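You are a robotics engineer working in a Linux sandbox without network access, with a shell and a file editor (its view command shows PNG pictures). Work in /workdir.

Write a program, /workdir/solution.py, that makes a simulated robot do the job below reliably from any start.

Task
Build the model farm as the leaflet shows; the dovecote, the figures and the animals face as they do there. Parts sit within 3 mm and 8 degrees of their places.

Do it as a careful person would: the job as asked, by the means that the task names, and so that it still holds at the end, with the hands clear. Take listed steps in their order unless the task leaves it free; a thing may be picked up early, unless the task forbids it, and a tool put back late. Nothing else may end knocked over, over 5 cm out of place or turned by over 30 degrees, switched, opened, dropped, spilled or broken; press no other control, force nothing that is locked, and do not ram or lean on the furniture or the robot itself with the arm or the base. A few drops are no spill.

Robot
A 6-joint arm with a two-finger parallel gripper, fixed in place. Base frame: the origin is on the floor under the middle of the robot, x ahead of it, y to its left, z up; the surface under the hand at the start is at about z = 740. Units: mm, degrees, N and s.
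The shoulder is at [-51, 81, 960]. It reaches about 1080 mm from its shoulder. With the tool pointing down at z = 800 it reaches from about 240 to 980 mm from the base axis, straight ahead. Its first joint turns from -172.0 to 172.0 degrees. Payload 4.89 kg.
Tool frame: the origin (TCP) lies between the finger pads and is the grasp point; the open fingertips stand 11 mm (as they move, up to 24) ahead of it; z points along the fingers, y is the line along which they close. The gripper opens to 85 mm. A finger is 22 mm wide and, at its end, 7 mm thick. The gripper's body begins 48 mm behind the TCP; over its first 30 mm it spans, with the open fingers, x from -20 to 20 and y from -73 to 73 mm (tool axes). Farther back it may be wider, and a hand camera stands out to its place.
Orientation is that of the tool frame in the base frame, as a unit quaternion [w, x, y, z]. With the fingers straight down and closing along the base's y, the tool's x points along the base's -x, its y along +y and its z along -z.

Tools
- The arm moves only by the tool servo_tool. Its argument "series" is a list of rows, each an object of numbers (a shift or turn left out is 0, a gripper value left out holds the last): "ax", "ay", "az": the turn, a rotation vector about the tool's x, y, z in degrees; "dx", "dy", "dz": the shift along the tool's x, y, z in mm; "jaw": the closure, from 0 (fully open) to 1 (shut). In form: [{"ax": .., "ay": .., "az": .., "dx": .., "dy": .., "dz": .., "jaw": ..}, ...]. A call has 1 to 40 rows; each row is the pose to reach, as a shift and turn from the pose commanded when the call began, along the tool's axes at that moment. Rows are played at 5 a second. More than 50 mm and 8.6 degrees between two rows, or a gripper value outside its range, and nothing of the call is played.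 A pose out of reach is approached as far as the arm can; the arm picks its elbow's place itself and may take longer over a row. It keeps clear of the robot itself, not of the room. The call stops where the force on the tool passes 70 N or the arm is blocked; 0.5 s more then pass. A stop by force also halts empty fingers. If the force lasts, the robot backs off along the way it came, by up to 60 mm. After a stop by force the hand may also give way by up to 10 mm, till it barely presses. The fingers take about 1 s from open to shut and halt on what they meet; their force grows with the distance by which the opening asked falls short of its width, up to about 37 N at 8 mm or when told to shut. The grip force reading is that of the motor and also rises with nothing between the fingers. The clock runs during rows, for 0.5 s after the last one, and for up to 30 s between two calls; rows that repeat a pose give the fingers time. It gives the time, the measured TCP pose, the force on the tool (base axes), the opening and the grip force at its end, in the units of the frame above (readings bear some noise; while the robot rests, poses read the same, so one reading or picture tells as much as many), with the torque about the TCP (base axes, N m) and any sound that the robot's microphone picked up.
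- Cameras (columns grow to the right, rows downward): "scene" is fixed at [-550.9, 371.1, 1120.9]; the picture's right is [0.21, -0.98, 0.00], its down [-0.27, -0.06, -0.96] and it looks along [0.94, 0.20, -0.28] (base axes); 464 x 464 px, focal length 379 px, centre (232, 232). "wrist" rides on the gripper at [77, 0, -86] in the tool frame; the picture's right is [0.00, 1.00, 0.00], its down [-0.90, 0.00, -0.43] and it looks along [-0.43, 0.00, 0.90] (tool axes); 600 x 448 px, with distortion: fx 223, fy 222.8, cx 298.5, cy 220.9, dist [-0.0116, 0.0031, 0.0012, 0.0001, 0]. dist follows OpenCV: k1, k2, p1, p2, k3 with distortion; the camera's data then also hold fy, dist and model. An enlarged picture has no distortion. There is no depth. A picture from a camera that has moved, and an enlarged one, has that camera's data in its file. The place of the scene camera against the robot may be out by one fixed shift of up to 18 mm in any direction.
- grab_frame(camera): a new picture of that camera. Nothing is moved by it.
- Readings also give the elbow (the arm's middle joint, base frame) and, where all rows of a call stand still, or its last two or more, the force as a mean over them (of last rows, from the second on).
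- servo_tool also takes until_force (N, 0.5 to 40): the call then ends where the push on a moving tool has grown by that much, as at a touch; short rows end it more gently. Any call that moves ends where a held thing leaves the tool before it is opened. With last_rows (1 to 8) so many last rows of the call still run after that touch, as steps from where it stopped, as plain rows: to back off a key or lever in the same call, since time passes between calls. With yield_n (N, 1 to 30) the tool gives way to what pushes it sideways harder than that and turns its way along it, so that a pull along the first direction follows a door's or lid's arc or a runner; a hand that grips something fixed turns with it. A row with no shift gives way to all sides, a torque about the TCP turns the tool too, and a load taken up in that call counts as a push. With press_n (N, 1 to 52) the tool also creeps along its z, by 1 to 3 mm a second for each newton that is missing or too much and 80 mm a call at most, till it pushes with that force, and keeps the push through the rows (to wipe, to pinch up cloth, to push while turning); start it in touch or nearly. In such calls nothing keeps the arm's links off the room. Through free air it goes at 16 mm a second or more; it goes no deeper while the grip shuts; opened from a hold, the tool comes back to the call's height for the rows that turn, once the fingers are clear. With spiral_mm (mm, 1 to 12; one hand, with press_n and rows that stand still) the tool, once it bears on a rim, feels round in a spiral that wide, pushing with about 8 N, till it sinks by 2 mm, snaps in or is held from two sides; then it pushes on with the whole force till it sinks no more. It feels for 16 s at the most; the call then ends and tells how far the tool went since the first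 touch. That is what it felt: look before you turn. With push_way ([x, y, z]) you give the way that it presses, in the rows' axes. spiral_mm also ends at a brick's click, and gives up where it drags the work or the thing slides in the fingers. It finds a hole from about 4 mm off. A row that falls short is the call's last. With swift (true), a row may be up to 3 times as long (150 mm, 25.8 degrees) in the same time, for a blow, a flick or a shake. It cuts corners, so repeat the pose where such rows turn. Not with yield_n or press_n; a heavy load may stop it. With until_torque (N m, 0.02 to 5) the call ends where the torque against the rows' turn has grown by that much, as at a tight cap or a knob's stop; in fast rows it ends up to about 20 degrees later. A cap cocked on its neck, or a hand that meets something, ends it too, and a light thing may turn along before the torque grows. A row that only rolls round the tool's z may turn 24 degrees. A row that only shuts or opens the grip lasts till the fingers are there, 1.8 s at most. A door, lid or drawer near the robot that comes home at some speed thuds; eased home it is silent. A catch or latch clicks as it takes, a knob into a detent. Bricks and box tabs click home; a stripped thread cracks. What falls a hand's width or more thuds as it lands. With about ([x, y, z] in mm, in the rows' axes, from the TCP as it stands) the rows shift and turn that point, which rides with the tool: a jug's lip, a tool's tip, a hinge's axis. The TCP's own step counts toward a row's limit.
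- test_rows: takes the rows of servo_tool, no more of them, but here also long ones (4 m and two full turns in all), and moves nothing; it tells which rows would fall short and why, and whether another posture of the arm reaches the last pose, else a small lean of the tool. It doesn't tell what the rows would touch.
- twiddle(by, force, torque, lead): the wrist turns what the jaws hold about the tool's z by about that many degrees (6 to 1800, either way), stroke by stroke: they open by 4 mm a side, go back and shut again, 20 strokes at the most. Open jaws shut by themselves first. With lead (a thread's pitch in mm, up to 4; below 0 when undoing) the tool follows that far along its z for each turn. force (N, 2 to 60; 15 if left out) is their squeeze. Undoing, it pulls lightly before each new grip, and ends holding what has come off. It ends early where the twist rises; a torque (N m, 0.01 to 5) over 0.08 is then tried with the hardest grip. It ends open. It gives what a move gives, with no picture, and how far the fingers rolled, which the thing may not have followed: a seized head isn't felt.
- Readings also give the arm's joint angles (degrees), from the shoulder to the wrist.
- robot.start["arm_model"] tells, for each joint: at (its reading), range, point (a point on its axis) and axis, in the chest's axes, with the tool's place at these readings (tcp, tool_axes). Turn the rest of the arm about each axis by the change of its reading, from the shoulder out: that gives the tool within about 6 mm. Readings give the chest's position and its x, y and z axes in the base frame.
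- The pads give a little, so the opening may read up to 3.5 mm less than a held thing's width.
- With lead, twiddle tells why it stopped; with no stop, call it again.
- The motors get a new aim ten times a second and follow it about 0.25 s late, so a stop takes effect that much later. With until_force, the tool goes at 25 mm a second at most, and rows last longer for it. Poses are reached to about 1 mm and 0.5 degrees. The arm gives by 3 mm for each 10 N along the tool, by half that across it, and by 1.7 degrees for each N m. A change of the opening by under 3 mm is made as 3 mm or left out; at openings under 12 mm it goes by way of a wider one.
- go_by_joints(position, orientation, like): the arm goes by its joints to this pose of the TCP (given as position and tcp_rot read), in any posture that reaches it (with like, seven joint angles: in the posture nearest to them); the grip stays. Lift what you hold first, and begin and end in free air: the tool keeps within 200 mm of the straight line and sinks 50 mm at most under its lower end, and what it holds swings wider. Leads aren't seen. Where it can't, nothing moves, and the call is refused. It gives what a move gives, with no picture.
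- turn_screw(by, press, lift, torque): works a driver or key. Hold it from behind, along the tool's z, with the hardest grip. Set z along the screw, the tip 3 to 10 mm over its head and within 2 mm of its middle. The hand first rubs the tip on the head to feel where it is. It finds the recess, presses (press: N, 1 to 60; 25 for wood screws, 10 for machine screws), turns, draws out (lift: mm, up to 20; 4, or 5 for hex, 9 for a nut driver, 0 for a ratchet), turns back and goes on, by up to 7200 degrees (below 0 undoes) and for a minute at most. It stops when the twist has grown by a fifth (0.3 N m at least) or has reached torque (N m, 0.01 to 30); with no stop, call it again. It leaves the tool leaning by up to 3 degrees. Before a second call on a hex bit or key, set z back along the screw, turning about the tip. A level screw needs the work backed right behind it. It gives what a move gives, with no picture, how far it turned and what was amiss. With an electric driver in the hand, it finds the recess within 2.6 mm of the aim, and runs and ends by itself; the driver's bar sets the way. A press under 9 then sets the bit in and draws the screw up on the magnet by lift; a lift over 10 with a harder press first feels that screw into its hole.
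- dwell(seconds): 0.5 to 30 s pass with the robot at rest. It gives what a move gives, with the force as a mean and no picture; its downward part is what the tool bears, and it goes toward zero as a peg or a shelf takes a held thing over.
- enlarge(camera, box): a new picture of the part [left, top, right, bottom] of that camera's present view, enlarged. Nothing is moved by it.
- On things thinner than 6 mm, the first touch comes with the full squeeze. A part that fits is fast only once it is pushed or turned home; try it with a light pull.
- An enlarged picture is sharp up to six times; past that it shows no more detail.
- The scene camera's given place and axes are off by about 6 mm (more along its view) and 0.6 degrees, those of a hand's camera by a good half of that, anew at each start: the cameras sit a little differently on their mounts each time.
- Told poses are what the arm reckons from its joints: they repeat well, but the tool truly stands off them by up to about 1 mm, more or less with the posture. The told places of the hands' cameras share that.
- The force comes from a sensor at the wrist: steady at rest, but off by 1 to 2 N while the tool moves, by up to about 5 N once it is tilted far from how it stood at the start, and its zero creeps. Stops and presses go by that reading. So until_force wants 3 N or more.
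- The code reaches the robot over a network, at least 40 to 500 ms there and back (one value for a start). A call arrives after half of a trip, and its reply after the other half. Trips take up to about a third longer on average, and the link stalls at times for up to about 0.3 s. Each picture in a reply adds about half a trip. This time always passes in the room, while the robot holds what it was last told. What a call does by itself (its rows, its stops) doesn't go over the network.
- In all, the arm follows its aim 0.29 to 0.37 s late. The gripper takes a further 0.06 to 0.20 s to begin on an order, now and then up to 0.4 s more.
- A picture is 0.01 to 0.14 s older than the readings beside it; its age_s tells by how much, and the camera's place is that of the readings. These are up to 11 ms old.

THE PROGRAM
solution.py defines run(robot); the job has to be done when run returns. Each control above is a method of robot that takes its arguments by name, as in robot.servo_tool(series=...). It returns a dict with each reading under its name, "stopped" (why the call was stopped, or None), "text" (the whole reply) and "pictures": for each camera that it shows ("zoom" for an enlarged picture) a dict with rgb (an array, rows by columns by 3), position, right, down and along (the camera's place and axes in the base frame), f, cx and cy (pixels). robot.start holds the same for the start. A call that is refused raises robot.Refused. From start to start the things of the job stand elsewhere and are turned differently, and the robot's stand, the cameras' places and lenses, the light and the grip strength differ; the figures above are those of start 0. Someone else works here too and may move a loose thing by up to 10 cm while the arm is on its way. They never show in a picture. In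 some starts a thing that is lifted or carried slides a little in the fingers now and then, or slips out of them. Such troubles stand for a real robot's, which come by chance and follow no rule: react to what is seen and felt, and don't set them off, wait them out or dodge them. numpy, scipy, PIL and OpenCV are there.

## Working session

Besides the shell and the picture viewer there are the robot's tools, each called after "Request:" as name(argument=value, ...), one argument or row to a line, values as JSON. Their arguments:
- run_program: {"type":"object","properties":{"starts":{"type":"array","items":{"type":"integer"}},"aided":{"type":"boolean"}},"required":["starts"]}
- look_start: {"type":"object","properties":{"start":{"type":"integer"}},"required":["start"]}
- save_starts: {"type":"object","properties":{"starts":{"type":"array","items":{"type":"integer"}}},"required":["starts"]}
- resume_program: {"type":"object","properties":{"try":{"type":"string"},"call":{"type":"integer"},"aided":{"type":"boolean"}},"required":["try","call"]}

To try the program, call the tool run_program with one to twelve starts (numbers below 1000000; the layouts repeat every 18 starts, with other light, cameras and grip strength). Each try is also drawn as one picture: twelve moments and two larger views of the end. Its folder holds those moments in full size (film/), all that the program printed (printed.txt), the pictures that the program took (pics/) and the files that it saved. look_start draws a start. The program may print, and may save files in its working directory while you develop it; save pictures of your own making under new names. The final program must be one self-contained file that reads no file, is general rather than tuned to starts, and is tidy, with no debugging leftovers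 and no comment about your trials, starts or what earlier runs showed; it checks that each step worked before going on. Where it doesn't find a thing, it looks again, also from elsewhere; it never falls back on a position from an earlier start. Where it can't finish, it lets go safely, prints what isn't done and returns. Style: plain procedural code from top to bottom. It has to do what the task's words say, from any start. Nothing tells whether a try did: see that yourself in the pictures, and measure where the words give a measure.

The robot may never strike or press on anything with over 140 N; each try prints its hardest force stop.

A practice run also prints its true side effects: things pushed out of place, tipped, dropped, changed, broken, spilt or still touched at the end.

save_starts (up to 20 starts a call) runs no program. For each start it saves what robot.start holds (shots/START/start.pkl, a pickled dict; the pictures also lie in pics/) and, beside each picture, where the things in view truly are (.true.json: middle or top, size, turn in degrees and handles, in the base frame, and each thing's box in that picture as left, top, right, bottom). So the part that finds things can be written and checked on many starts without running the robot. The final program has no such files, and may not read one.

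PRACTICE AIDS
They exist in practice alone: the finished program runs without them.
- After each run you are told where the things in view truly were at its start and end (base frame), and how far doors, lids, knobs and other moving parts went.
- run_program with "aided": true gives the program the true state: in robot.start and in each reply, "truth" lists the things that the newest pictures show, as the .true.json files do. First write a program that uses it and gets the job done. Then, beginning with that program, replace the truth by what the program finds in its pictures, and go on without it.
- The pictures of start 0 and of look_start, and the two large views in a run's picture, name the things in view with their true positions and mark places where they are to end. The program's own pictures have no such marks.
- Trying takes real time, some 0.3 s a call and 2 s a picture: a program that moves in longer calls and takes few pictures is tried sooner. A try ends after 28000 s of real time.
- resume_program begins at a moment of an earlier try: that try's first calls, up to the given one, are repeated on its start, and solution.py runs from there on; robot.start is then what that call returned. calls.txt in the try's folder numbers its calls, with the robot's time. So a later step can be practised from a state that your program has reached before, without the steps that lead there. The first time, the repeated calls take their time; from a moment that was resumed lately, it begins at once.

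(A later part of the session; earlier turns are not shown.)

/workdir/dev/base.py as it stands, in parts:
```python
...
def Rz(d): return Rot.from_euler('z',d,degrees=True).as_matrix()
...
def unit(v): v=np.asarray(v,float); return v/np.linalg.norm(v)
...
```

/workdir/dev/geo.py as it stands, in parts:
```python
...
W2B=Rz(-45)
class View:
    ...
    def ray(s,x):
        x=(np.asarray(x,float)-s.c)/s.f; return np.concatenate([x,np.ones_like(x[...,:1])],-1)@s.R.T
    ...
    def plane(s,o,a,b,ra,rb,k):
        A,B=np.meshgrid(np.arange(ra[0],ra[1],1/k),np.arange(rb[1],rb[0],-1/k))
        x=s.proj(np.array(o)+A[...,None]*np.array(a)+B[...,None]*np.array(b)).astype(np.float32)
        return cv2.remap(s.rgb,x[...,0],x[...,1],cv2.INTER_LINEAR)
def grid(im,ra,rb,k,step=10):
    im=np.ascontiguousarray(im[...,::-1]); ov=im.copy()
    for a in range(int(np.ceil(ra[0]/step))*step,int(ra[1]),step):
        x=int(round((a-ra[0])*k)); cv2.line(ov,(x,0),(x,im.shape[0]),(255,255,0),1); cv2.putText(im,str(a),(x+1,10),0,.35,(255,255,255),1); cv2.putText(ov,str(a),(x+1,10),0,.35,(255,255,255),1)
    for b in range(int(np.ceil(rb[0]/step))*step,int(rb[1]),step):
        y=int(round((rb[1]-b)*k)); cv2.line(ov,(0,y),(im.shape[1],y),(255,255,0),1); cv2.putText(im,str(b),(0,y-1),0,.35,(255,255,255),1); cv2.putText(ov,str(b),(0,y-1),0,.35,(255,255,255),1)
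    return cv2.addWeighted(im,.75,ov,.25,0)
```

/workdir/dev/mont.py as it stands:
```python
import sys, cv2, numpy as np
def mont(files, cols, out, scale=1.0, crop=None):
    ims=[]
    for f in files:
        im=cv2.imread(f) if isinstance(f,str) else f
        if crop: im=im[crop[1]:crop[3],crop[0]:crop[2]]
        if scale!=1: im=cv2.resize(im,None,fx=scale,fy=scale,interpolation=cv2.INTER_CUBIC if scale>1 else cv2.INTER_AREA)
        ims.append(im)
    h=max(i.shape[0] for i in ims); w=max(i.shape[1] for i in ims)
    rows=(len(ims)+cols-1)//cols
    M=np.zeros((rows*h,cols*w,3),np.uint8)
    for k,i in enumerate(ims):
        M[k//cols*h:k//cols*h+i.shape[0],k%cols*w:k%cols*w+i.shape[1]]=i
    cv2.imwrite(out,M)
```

View /workdir/dev/m1.png

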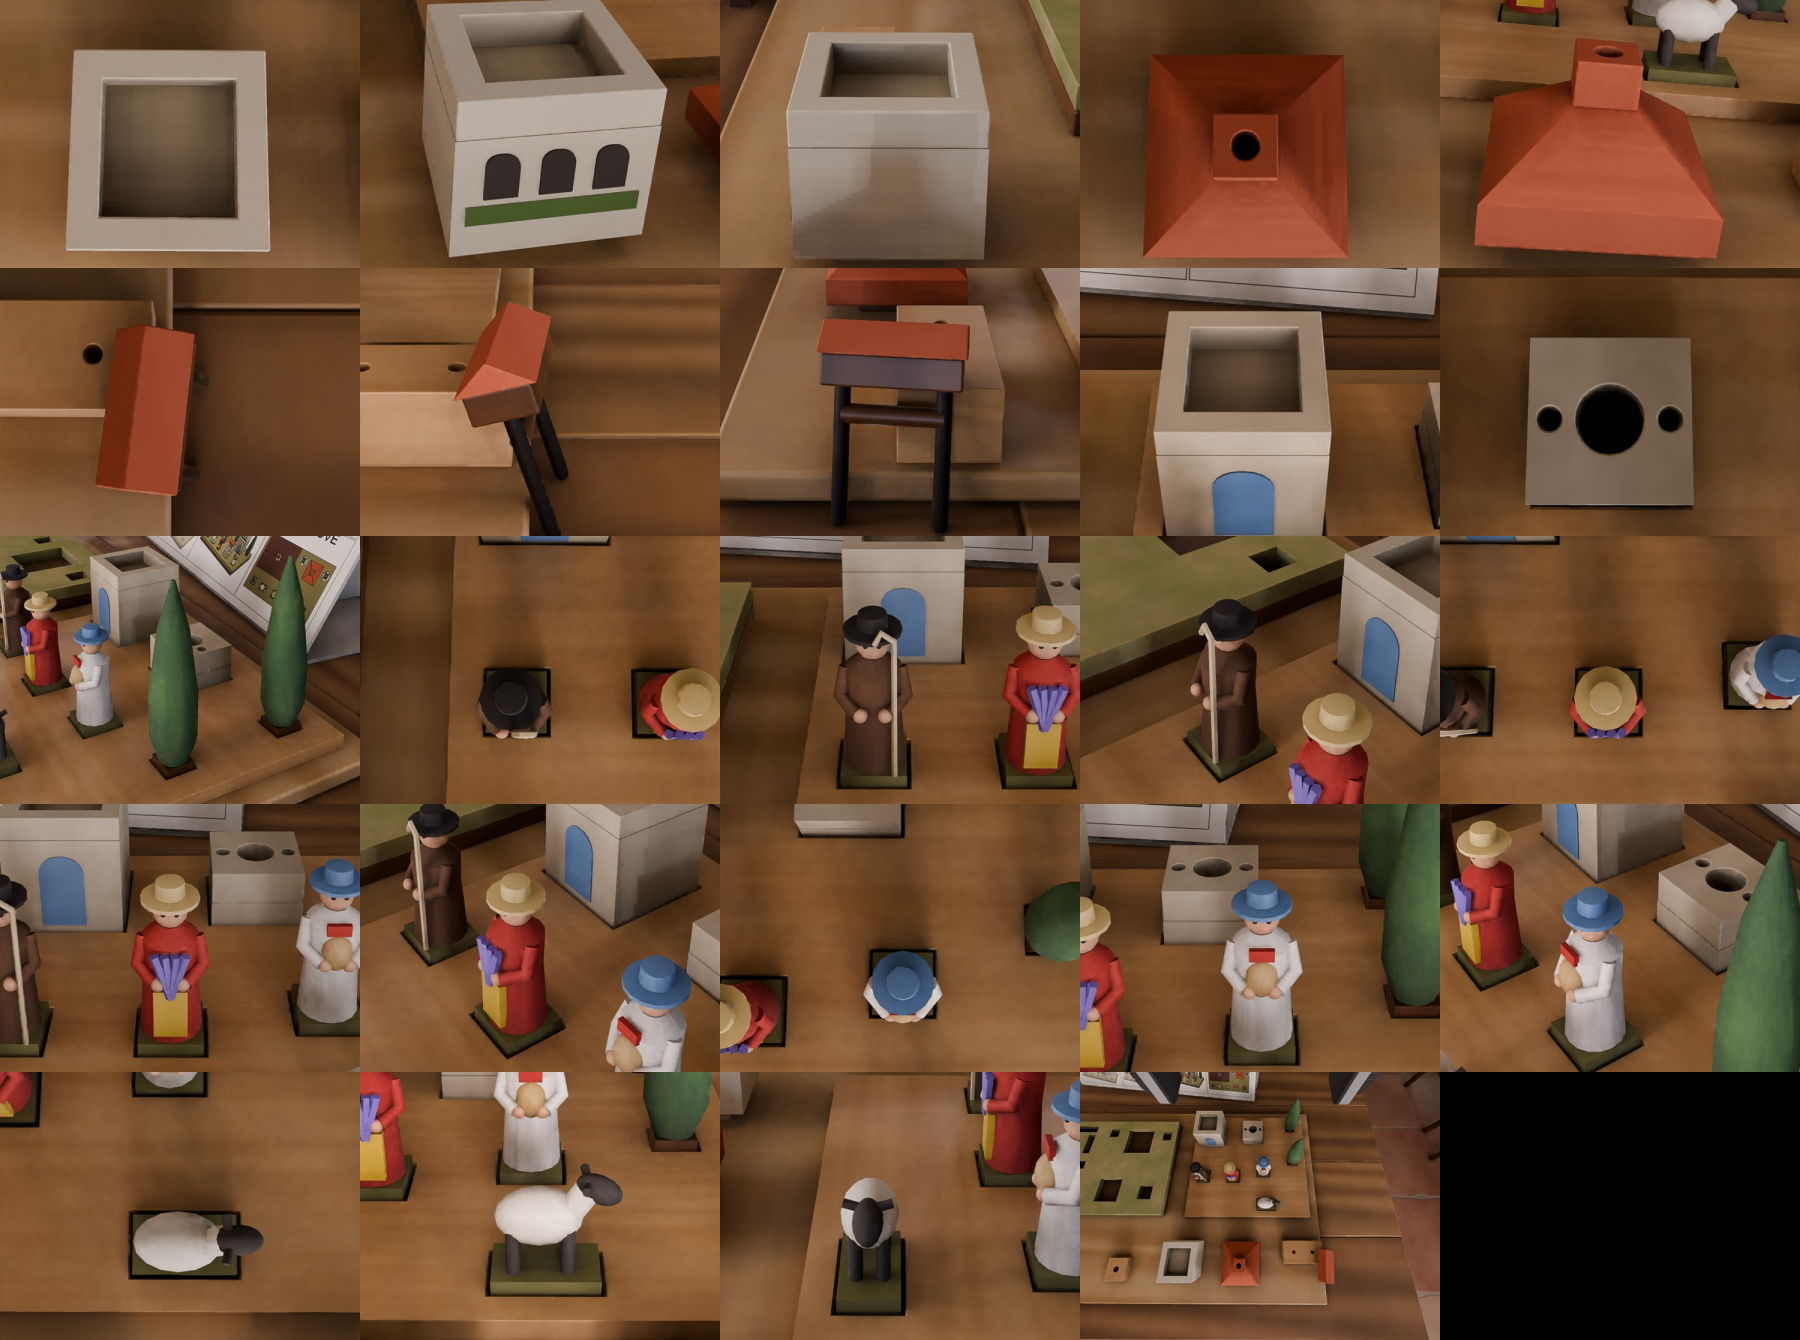

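View /workdir/dev/m2.png

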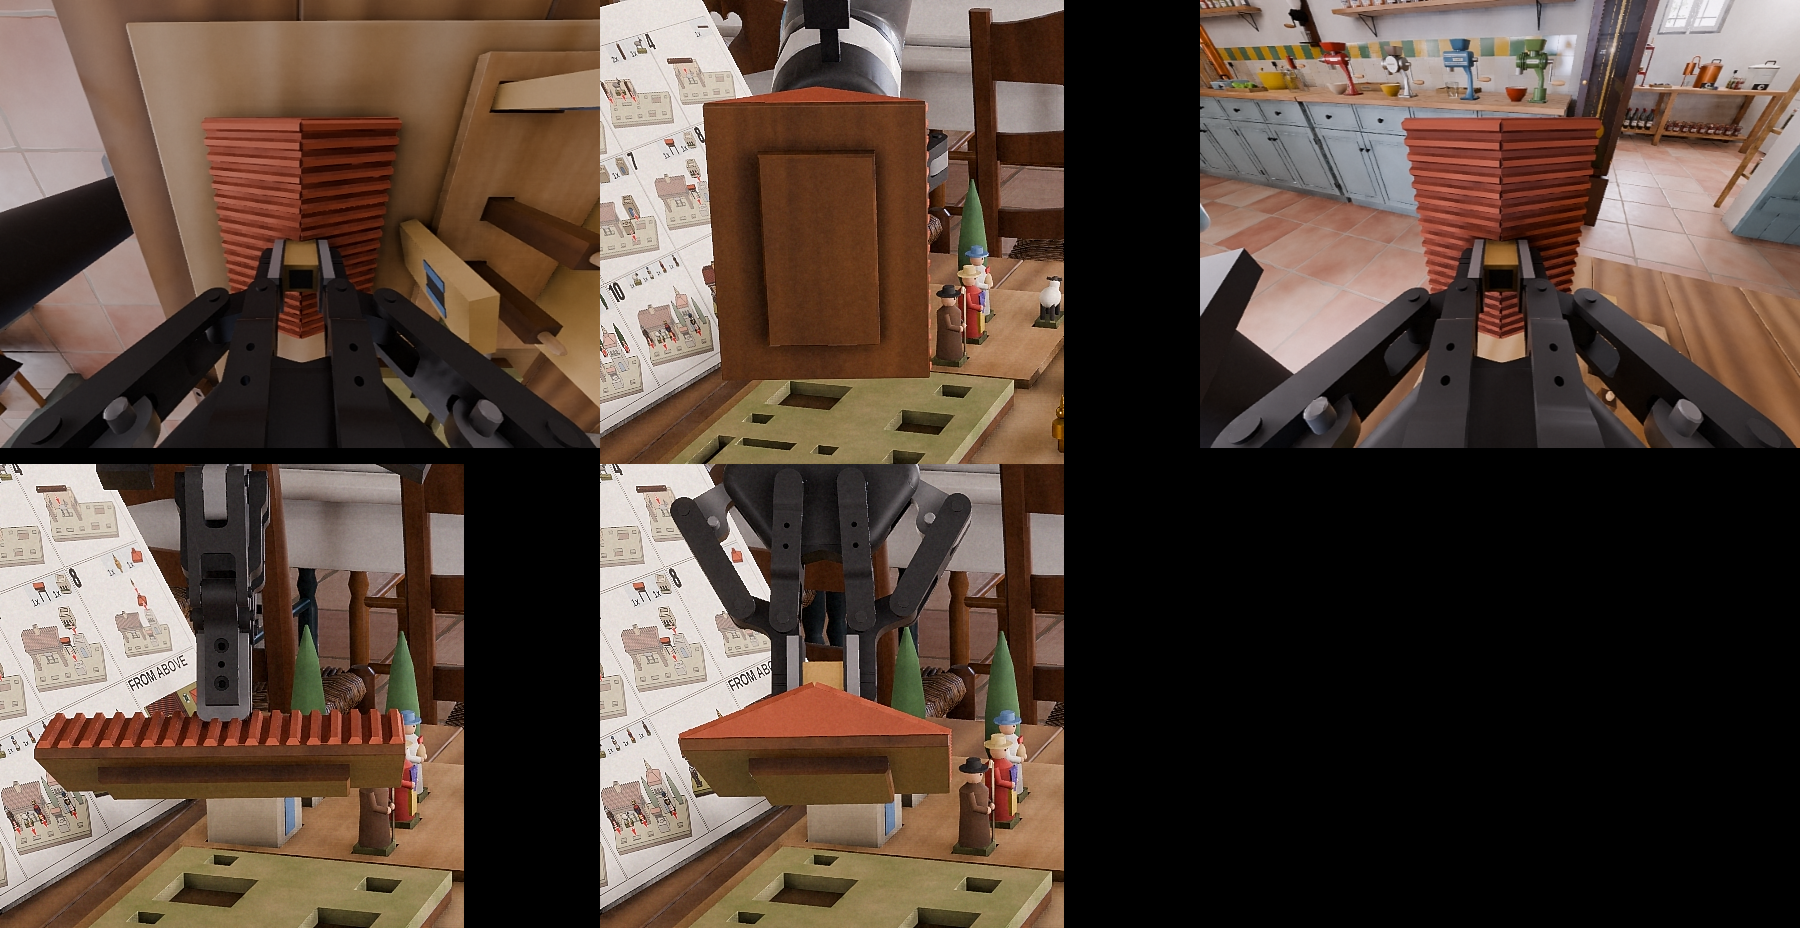

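```bash
cd /workdir/dev
cat > meas.py <<'E'
from geo import *
from mont import *
cal=np.load('cal3.npy')
LL={k:pickle.load(open(f'../runs/{k}_start3/log.pkl','rb')) for k in ('006','007','008')}
def VW(k,i): return View(LL[k][i][1]['pictures']['zoom'],cal)
def tri(obs):
    A=np.zeros((3,3)); b=np.zeros(3)
    for v,x in obs:
        d=unit(v.ray(x)); M=np.eye(3)-np.outer(d,d); A+=M; b+=M@v.p
    return np.linalg.solve(A,b)
def pl(v,o,yaw,ra,rb,k,step=5):
    return grid(v.plane(o,Rz(yaw)[:,0],(0,0,1),ra,rb,k),ra,rb,k,step)
def top(v,o,yaw,ra,rb,k,step=5):
    return grid(v.plane(o,Rz(yaw)[:,0],Rz(yaw)[:,1],ra,rb,k),ra,rb,k,step)
E
python3 -c "
from meas import *
a=top(VW('008',23),(-9.2,655.15,762),0,(100,520),(-250,130),2.2,20)
b=top(VW('006',15),(-9.2,655.15,762),0,(-440,-150),(-60,130),3,20)
c=top(VW('007',38),(-9.2,655.15,752),0,(-560,-140),(-200,180),2,20)
d=top(VW('006',19),(-9.2,655.15,762),0,(150,420),(-60,130),3,20)
mont([a,c,b,d],2,'m1.png')"
```

```text
(no output)
```

View /workdir/dev/m1.png

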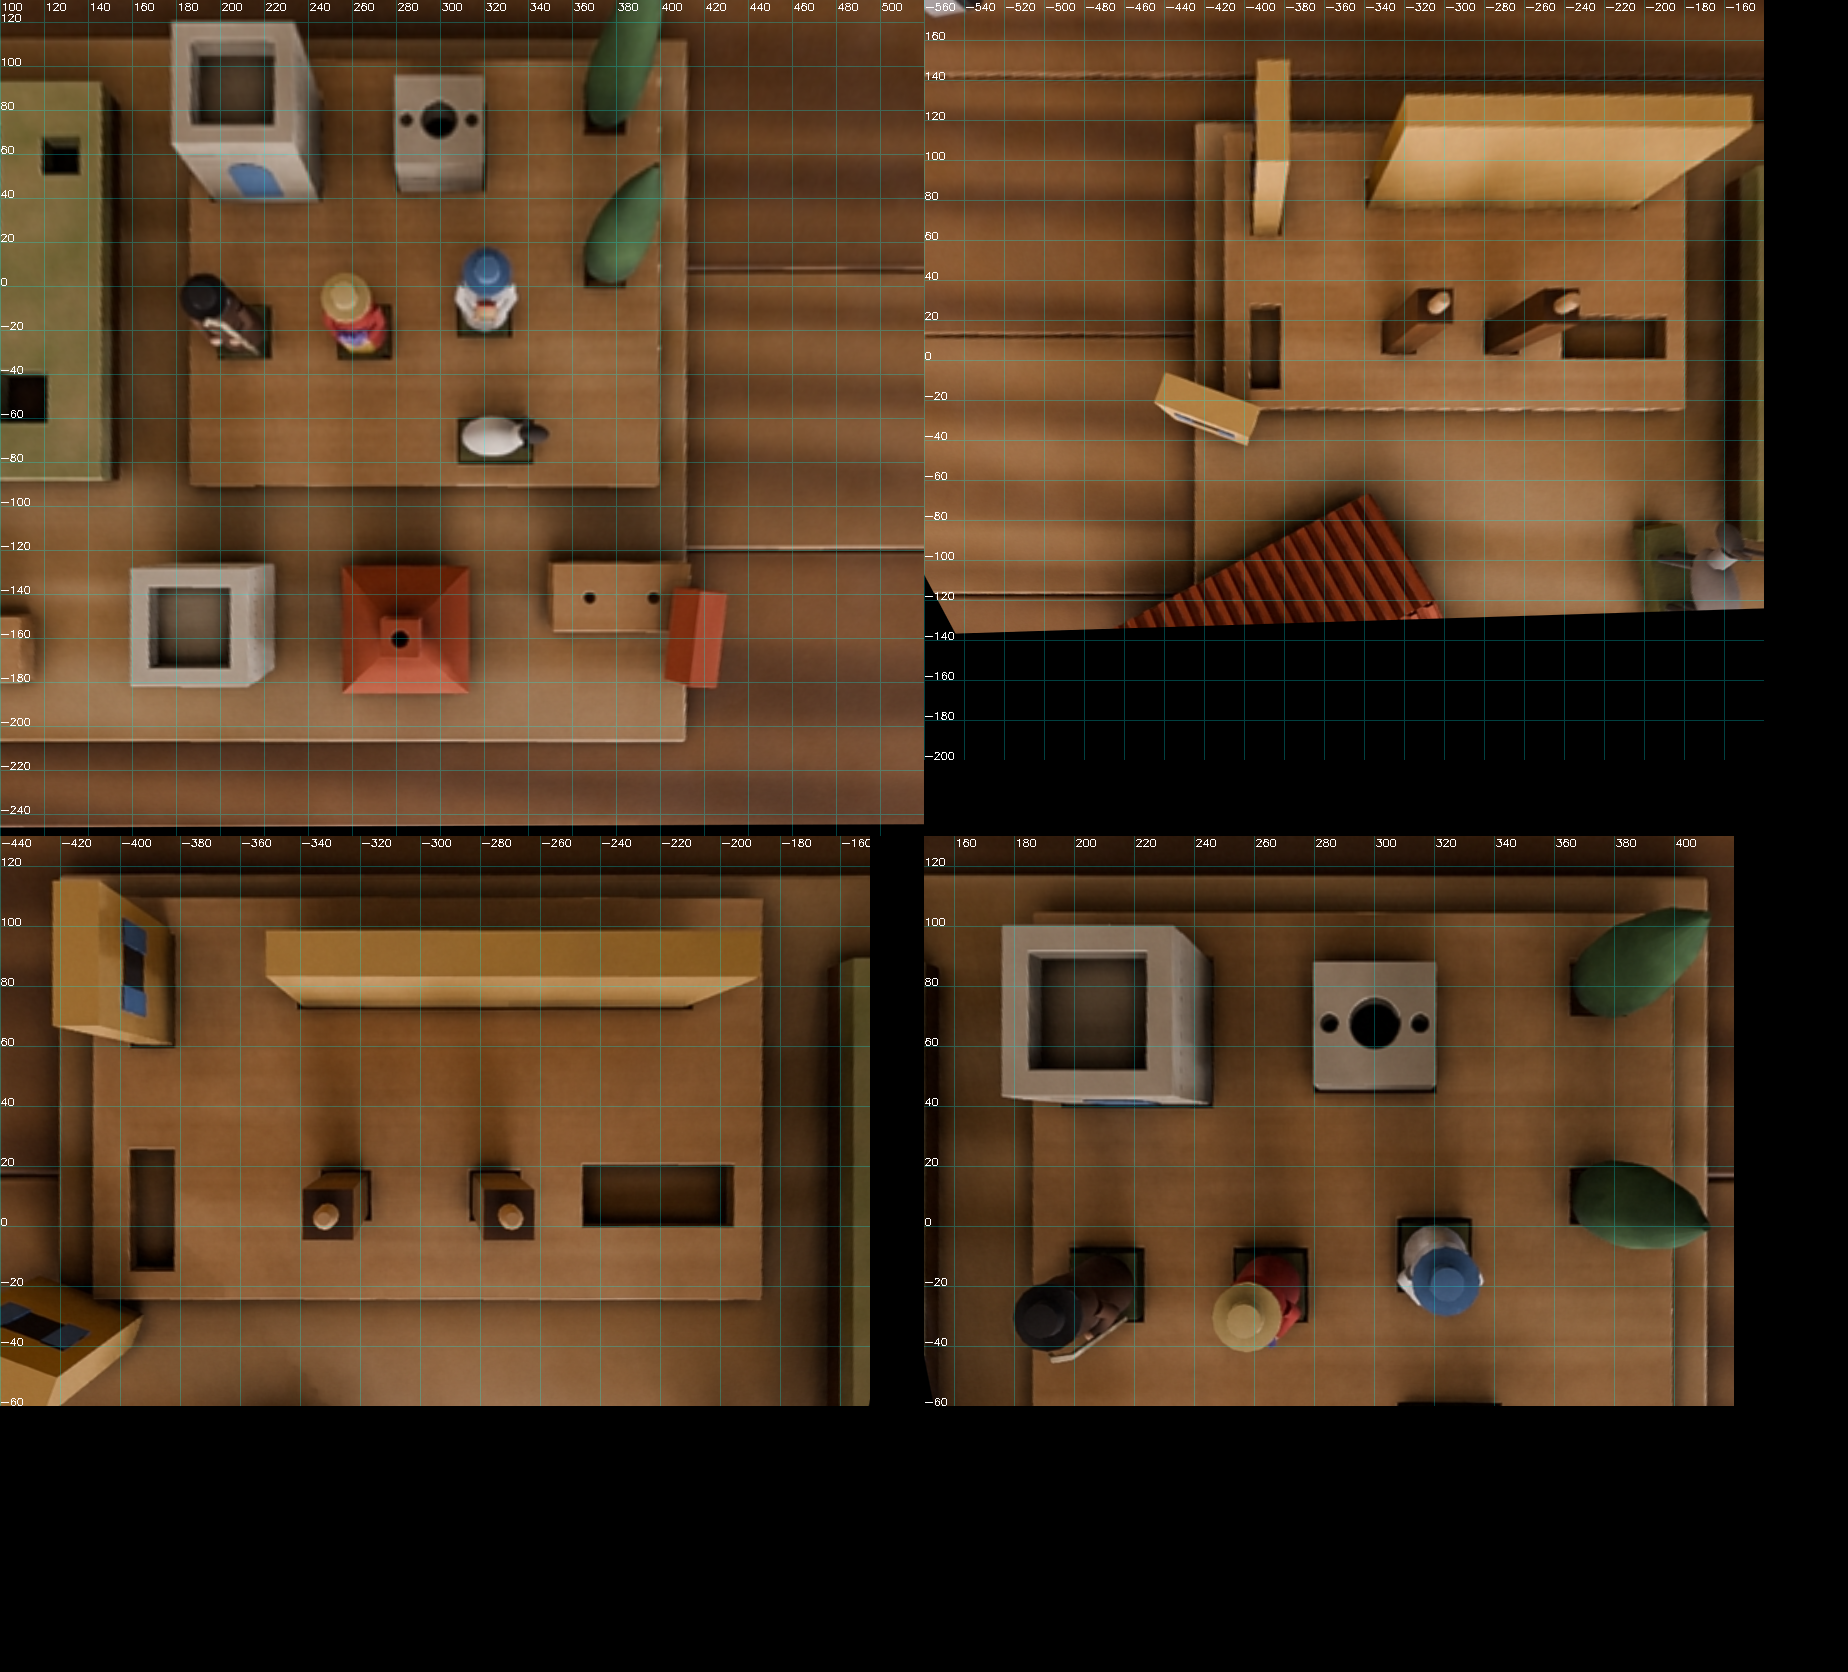

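```bash
cd /workdir/dev; python3 -c "
from meas import *
C=np.array([-9.2,655.15,752])
ims=[]
k=6
ims.append(pl(VW('007',5),(-204.4,550.8,752),100,(-35,40),(-10,65),k))
ims.append(top(VW('007',3),(-204.4,550.8,782),100,(-35,40),(-37,38),k))
ims.append(pl(VW('007',10),(-112.4,517,752),0,(-18,19),(-5,45),9,2))
ims.append(pl(VW('008',21),C+(325,-70,0),0,(-25,30),(-5,50),8))
ims.append(pl(VW('008',12),C+(211,-20,0),0,(-30,30),(-0,85),5.3))
ims.append(pl(VW('008',15),C+(265,-20,0),0,(-30,30),(-0,85),5.3))
ims.append(pl(VW('008',18),C+(320,-10,0),0,(-30,30),(-0,85),5.3))
ims.append(pl(VW('008',10),C+(375,10,0),60,(-30,30),(-0,115),4))
ims.append(pl(VW('007',2),C+(-325,10,0),0,(-30,30),(-0,85),5.3))
ims.append(pl(VW('007',1),np.array((-425,624.4,752))+Rz(70)@(6,0,0),160,(-30,30),(-5,80),5.3))
ims.append(pl(VW('008',1),C+(199,-150-24,0),0,(-35,35),(-5,60),6))
ims.append(pl(VW('008',4),C+(284,-155,0),0,(-35,35),(-5,60),6))
mont(ims,4,'m1.png')"
```

```text
(no output)
```

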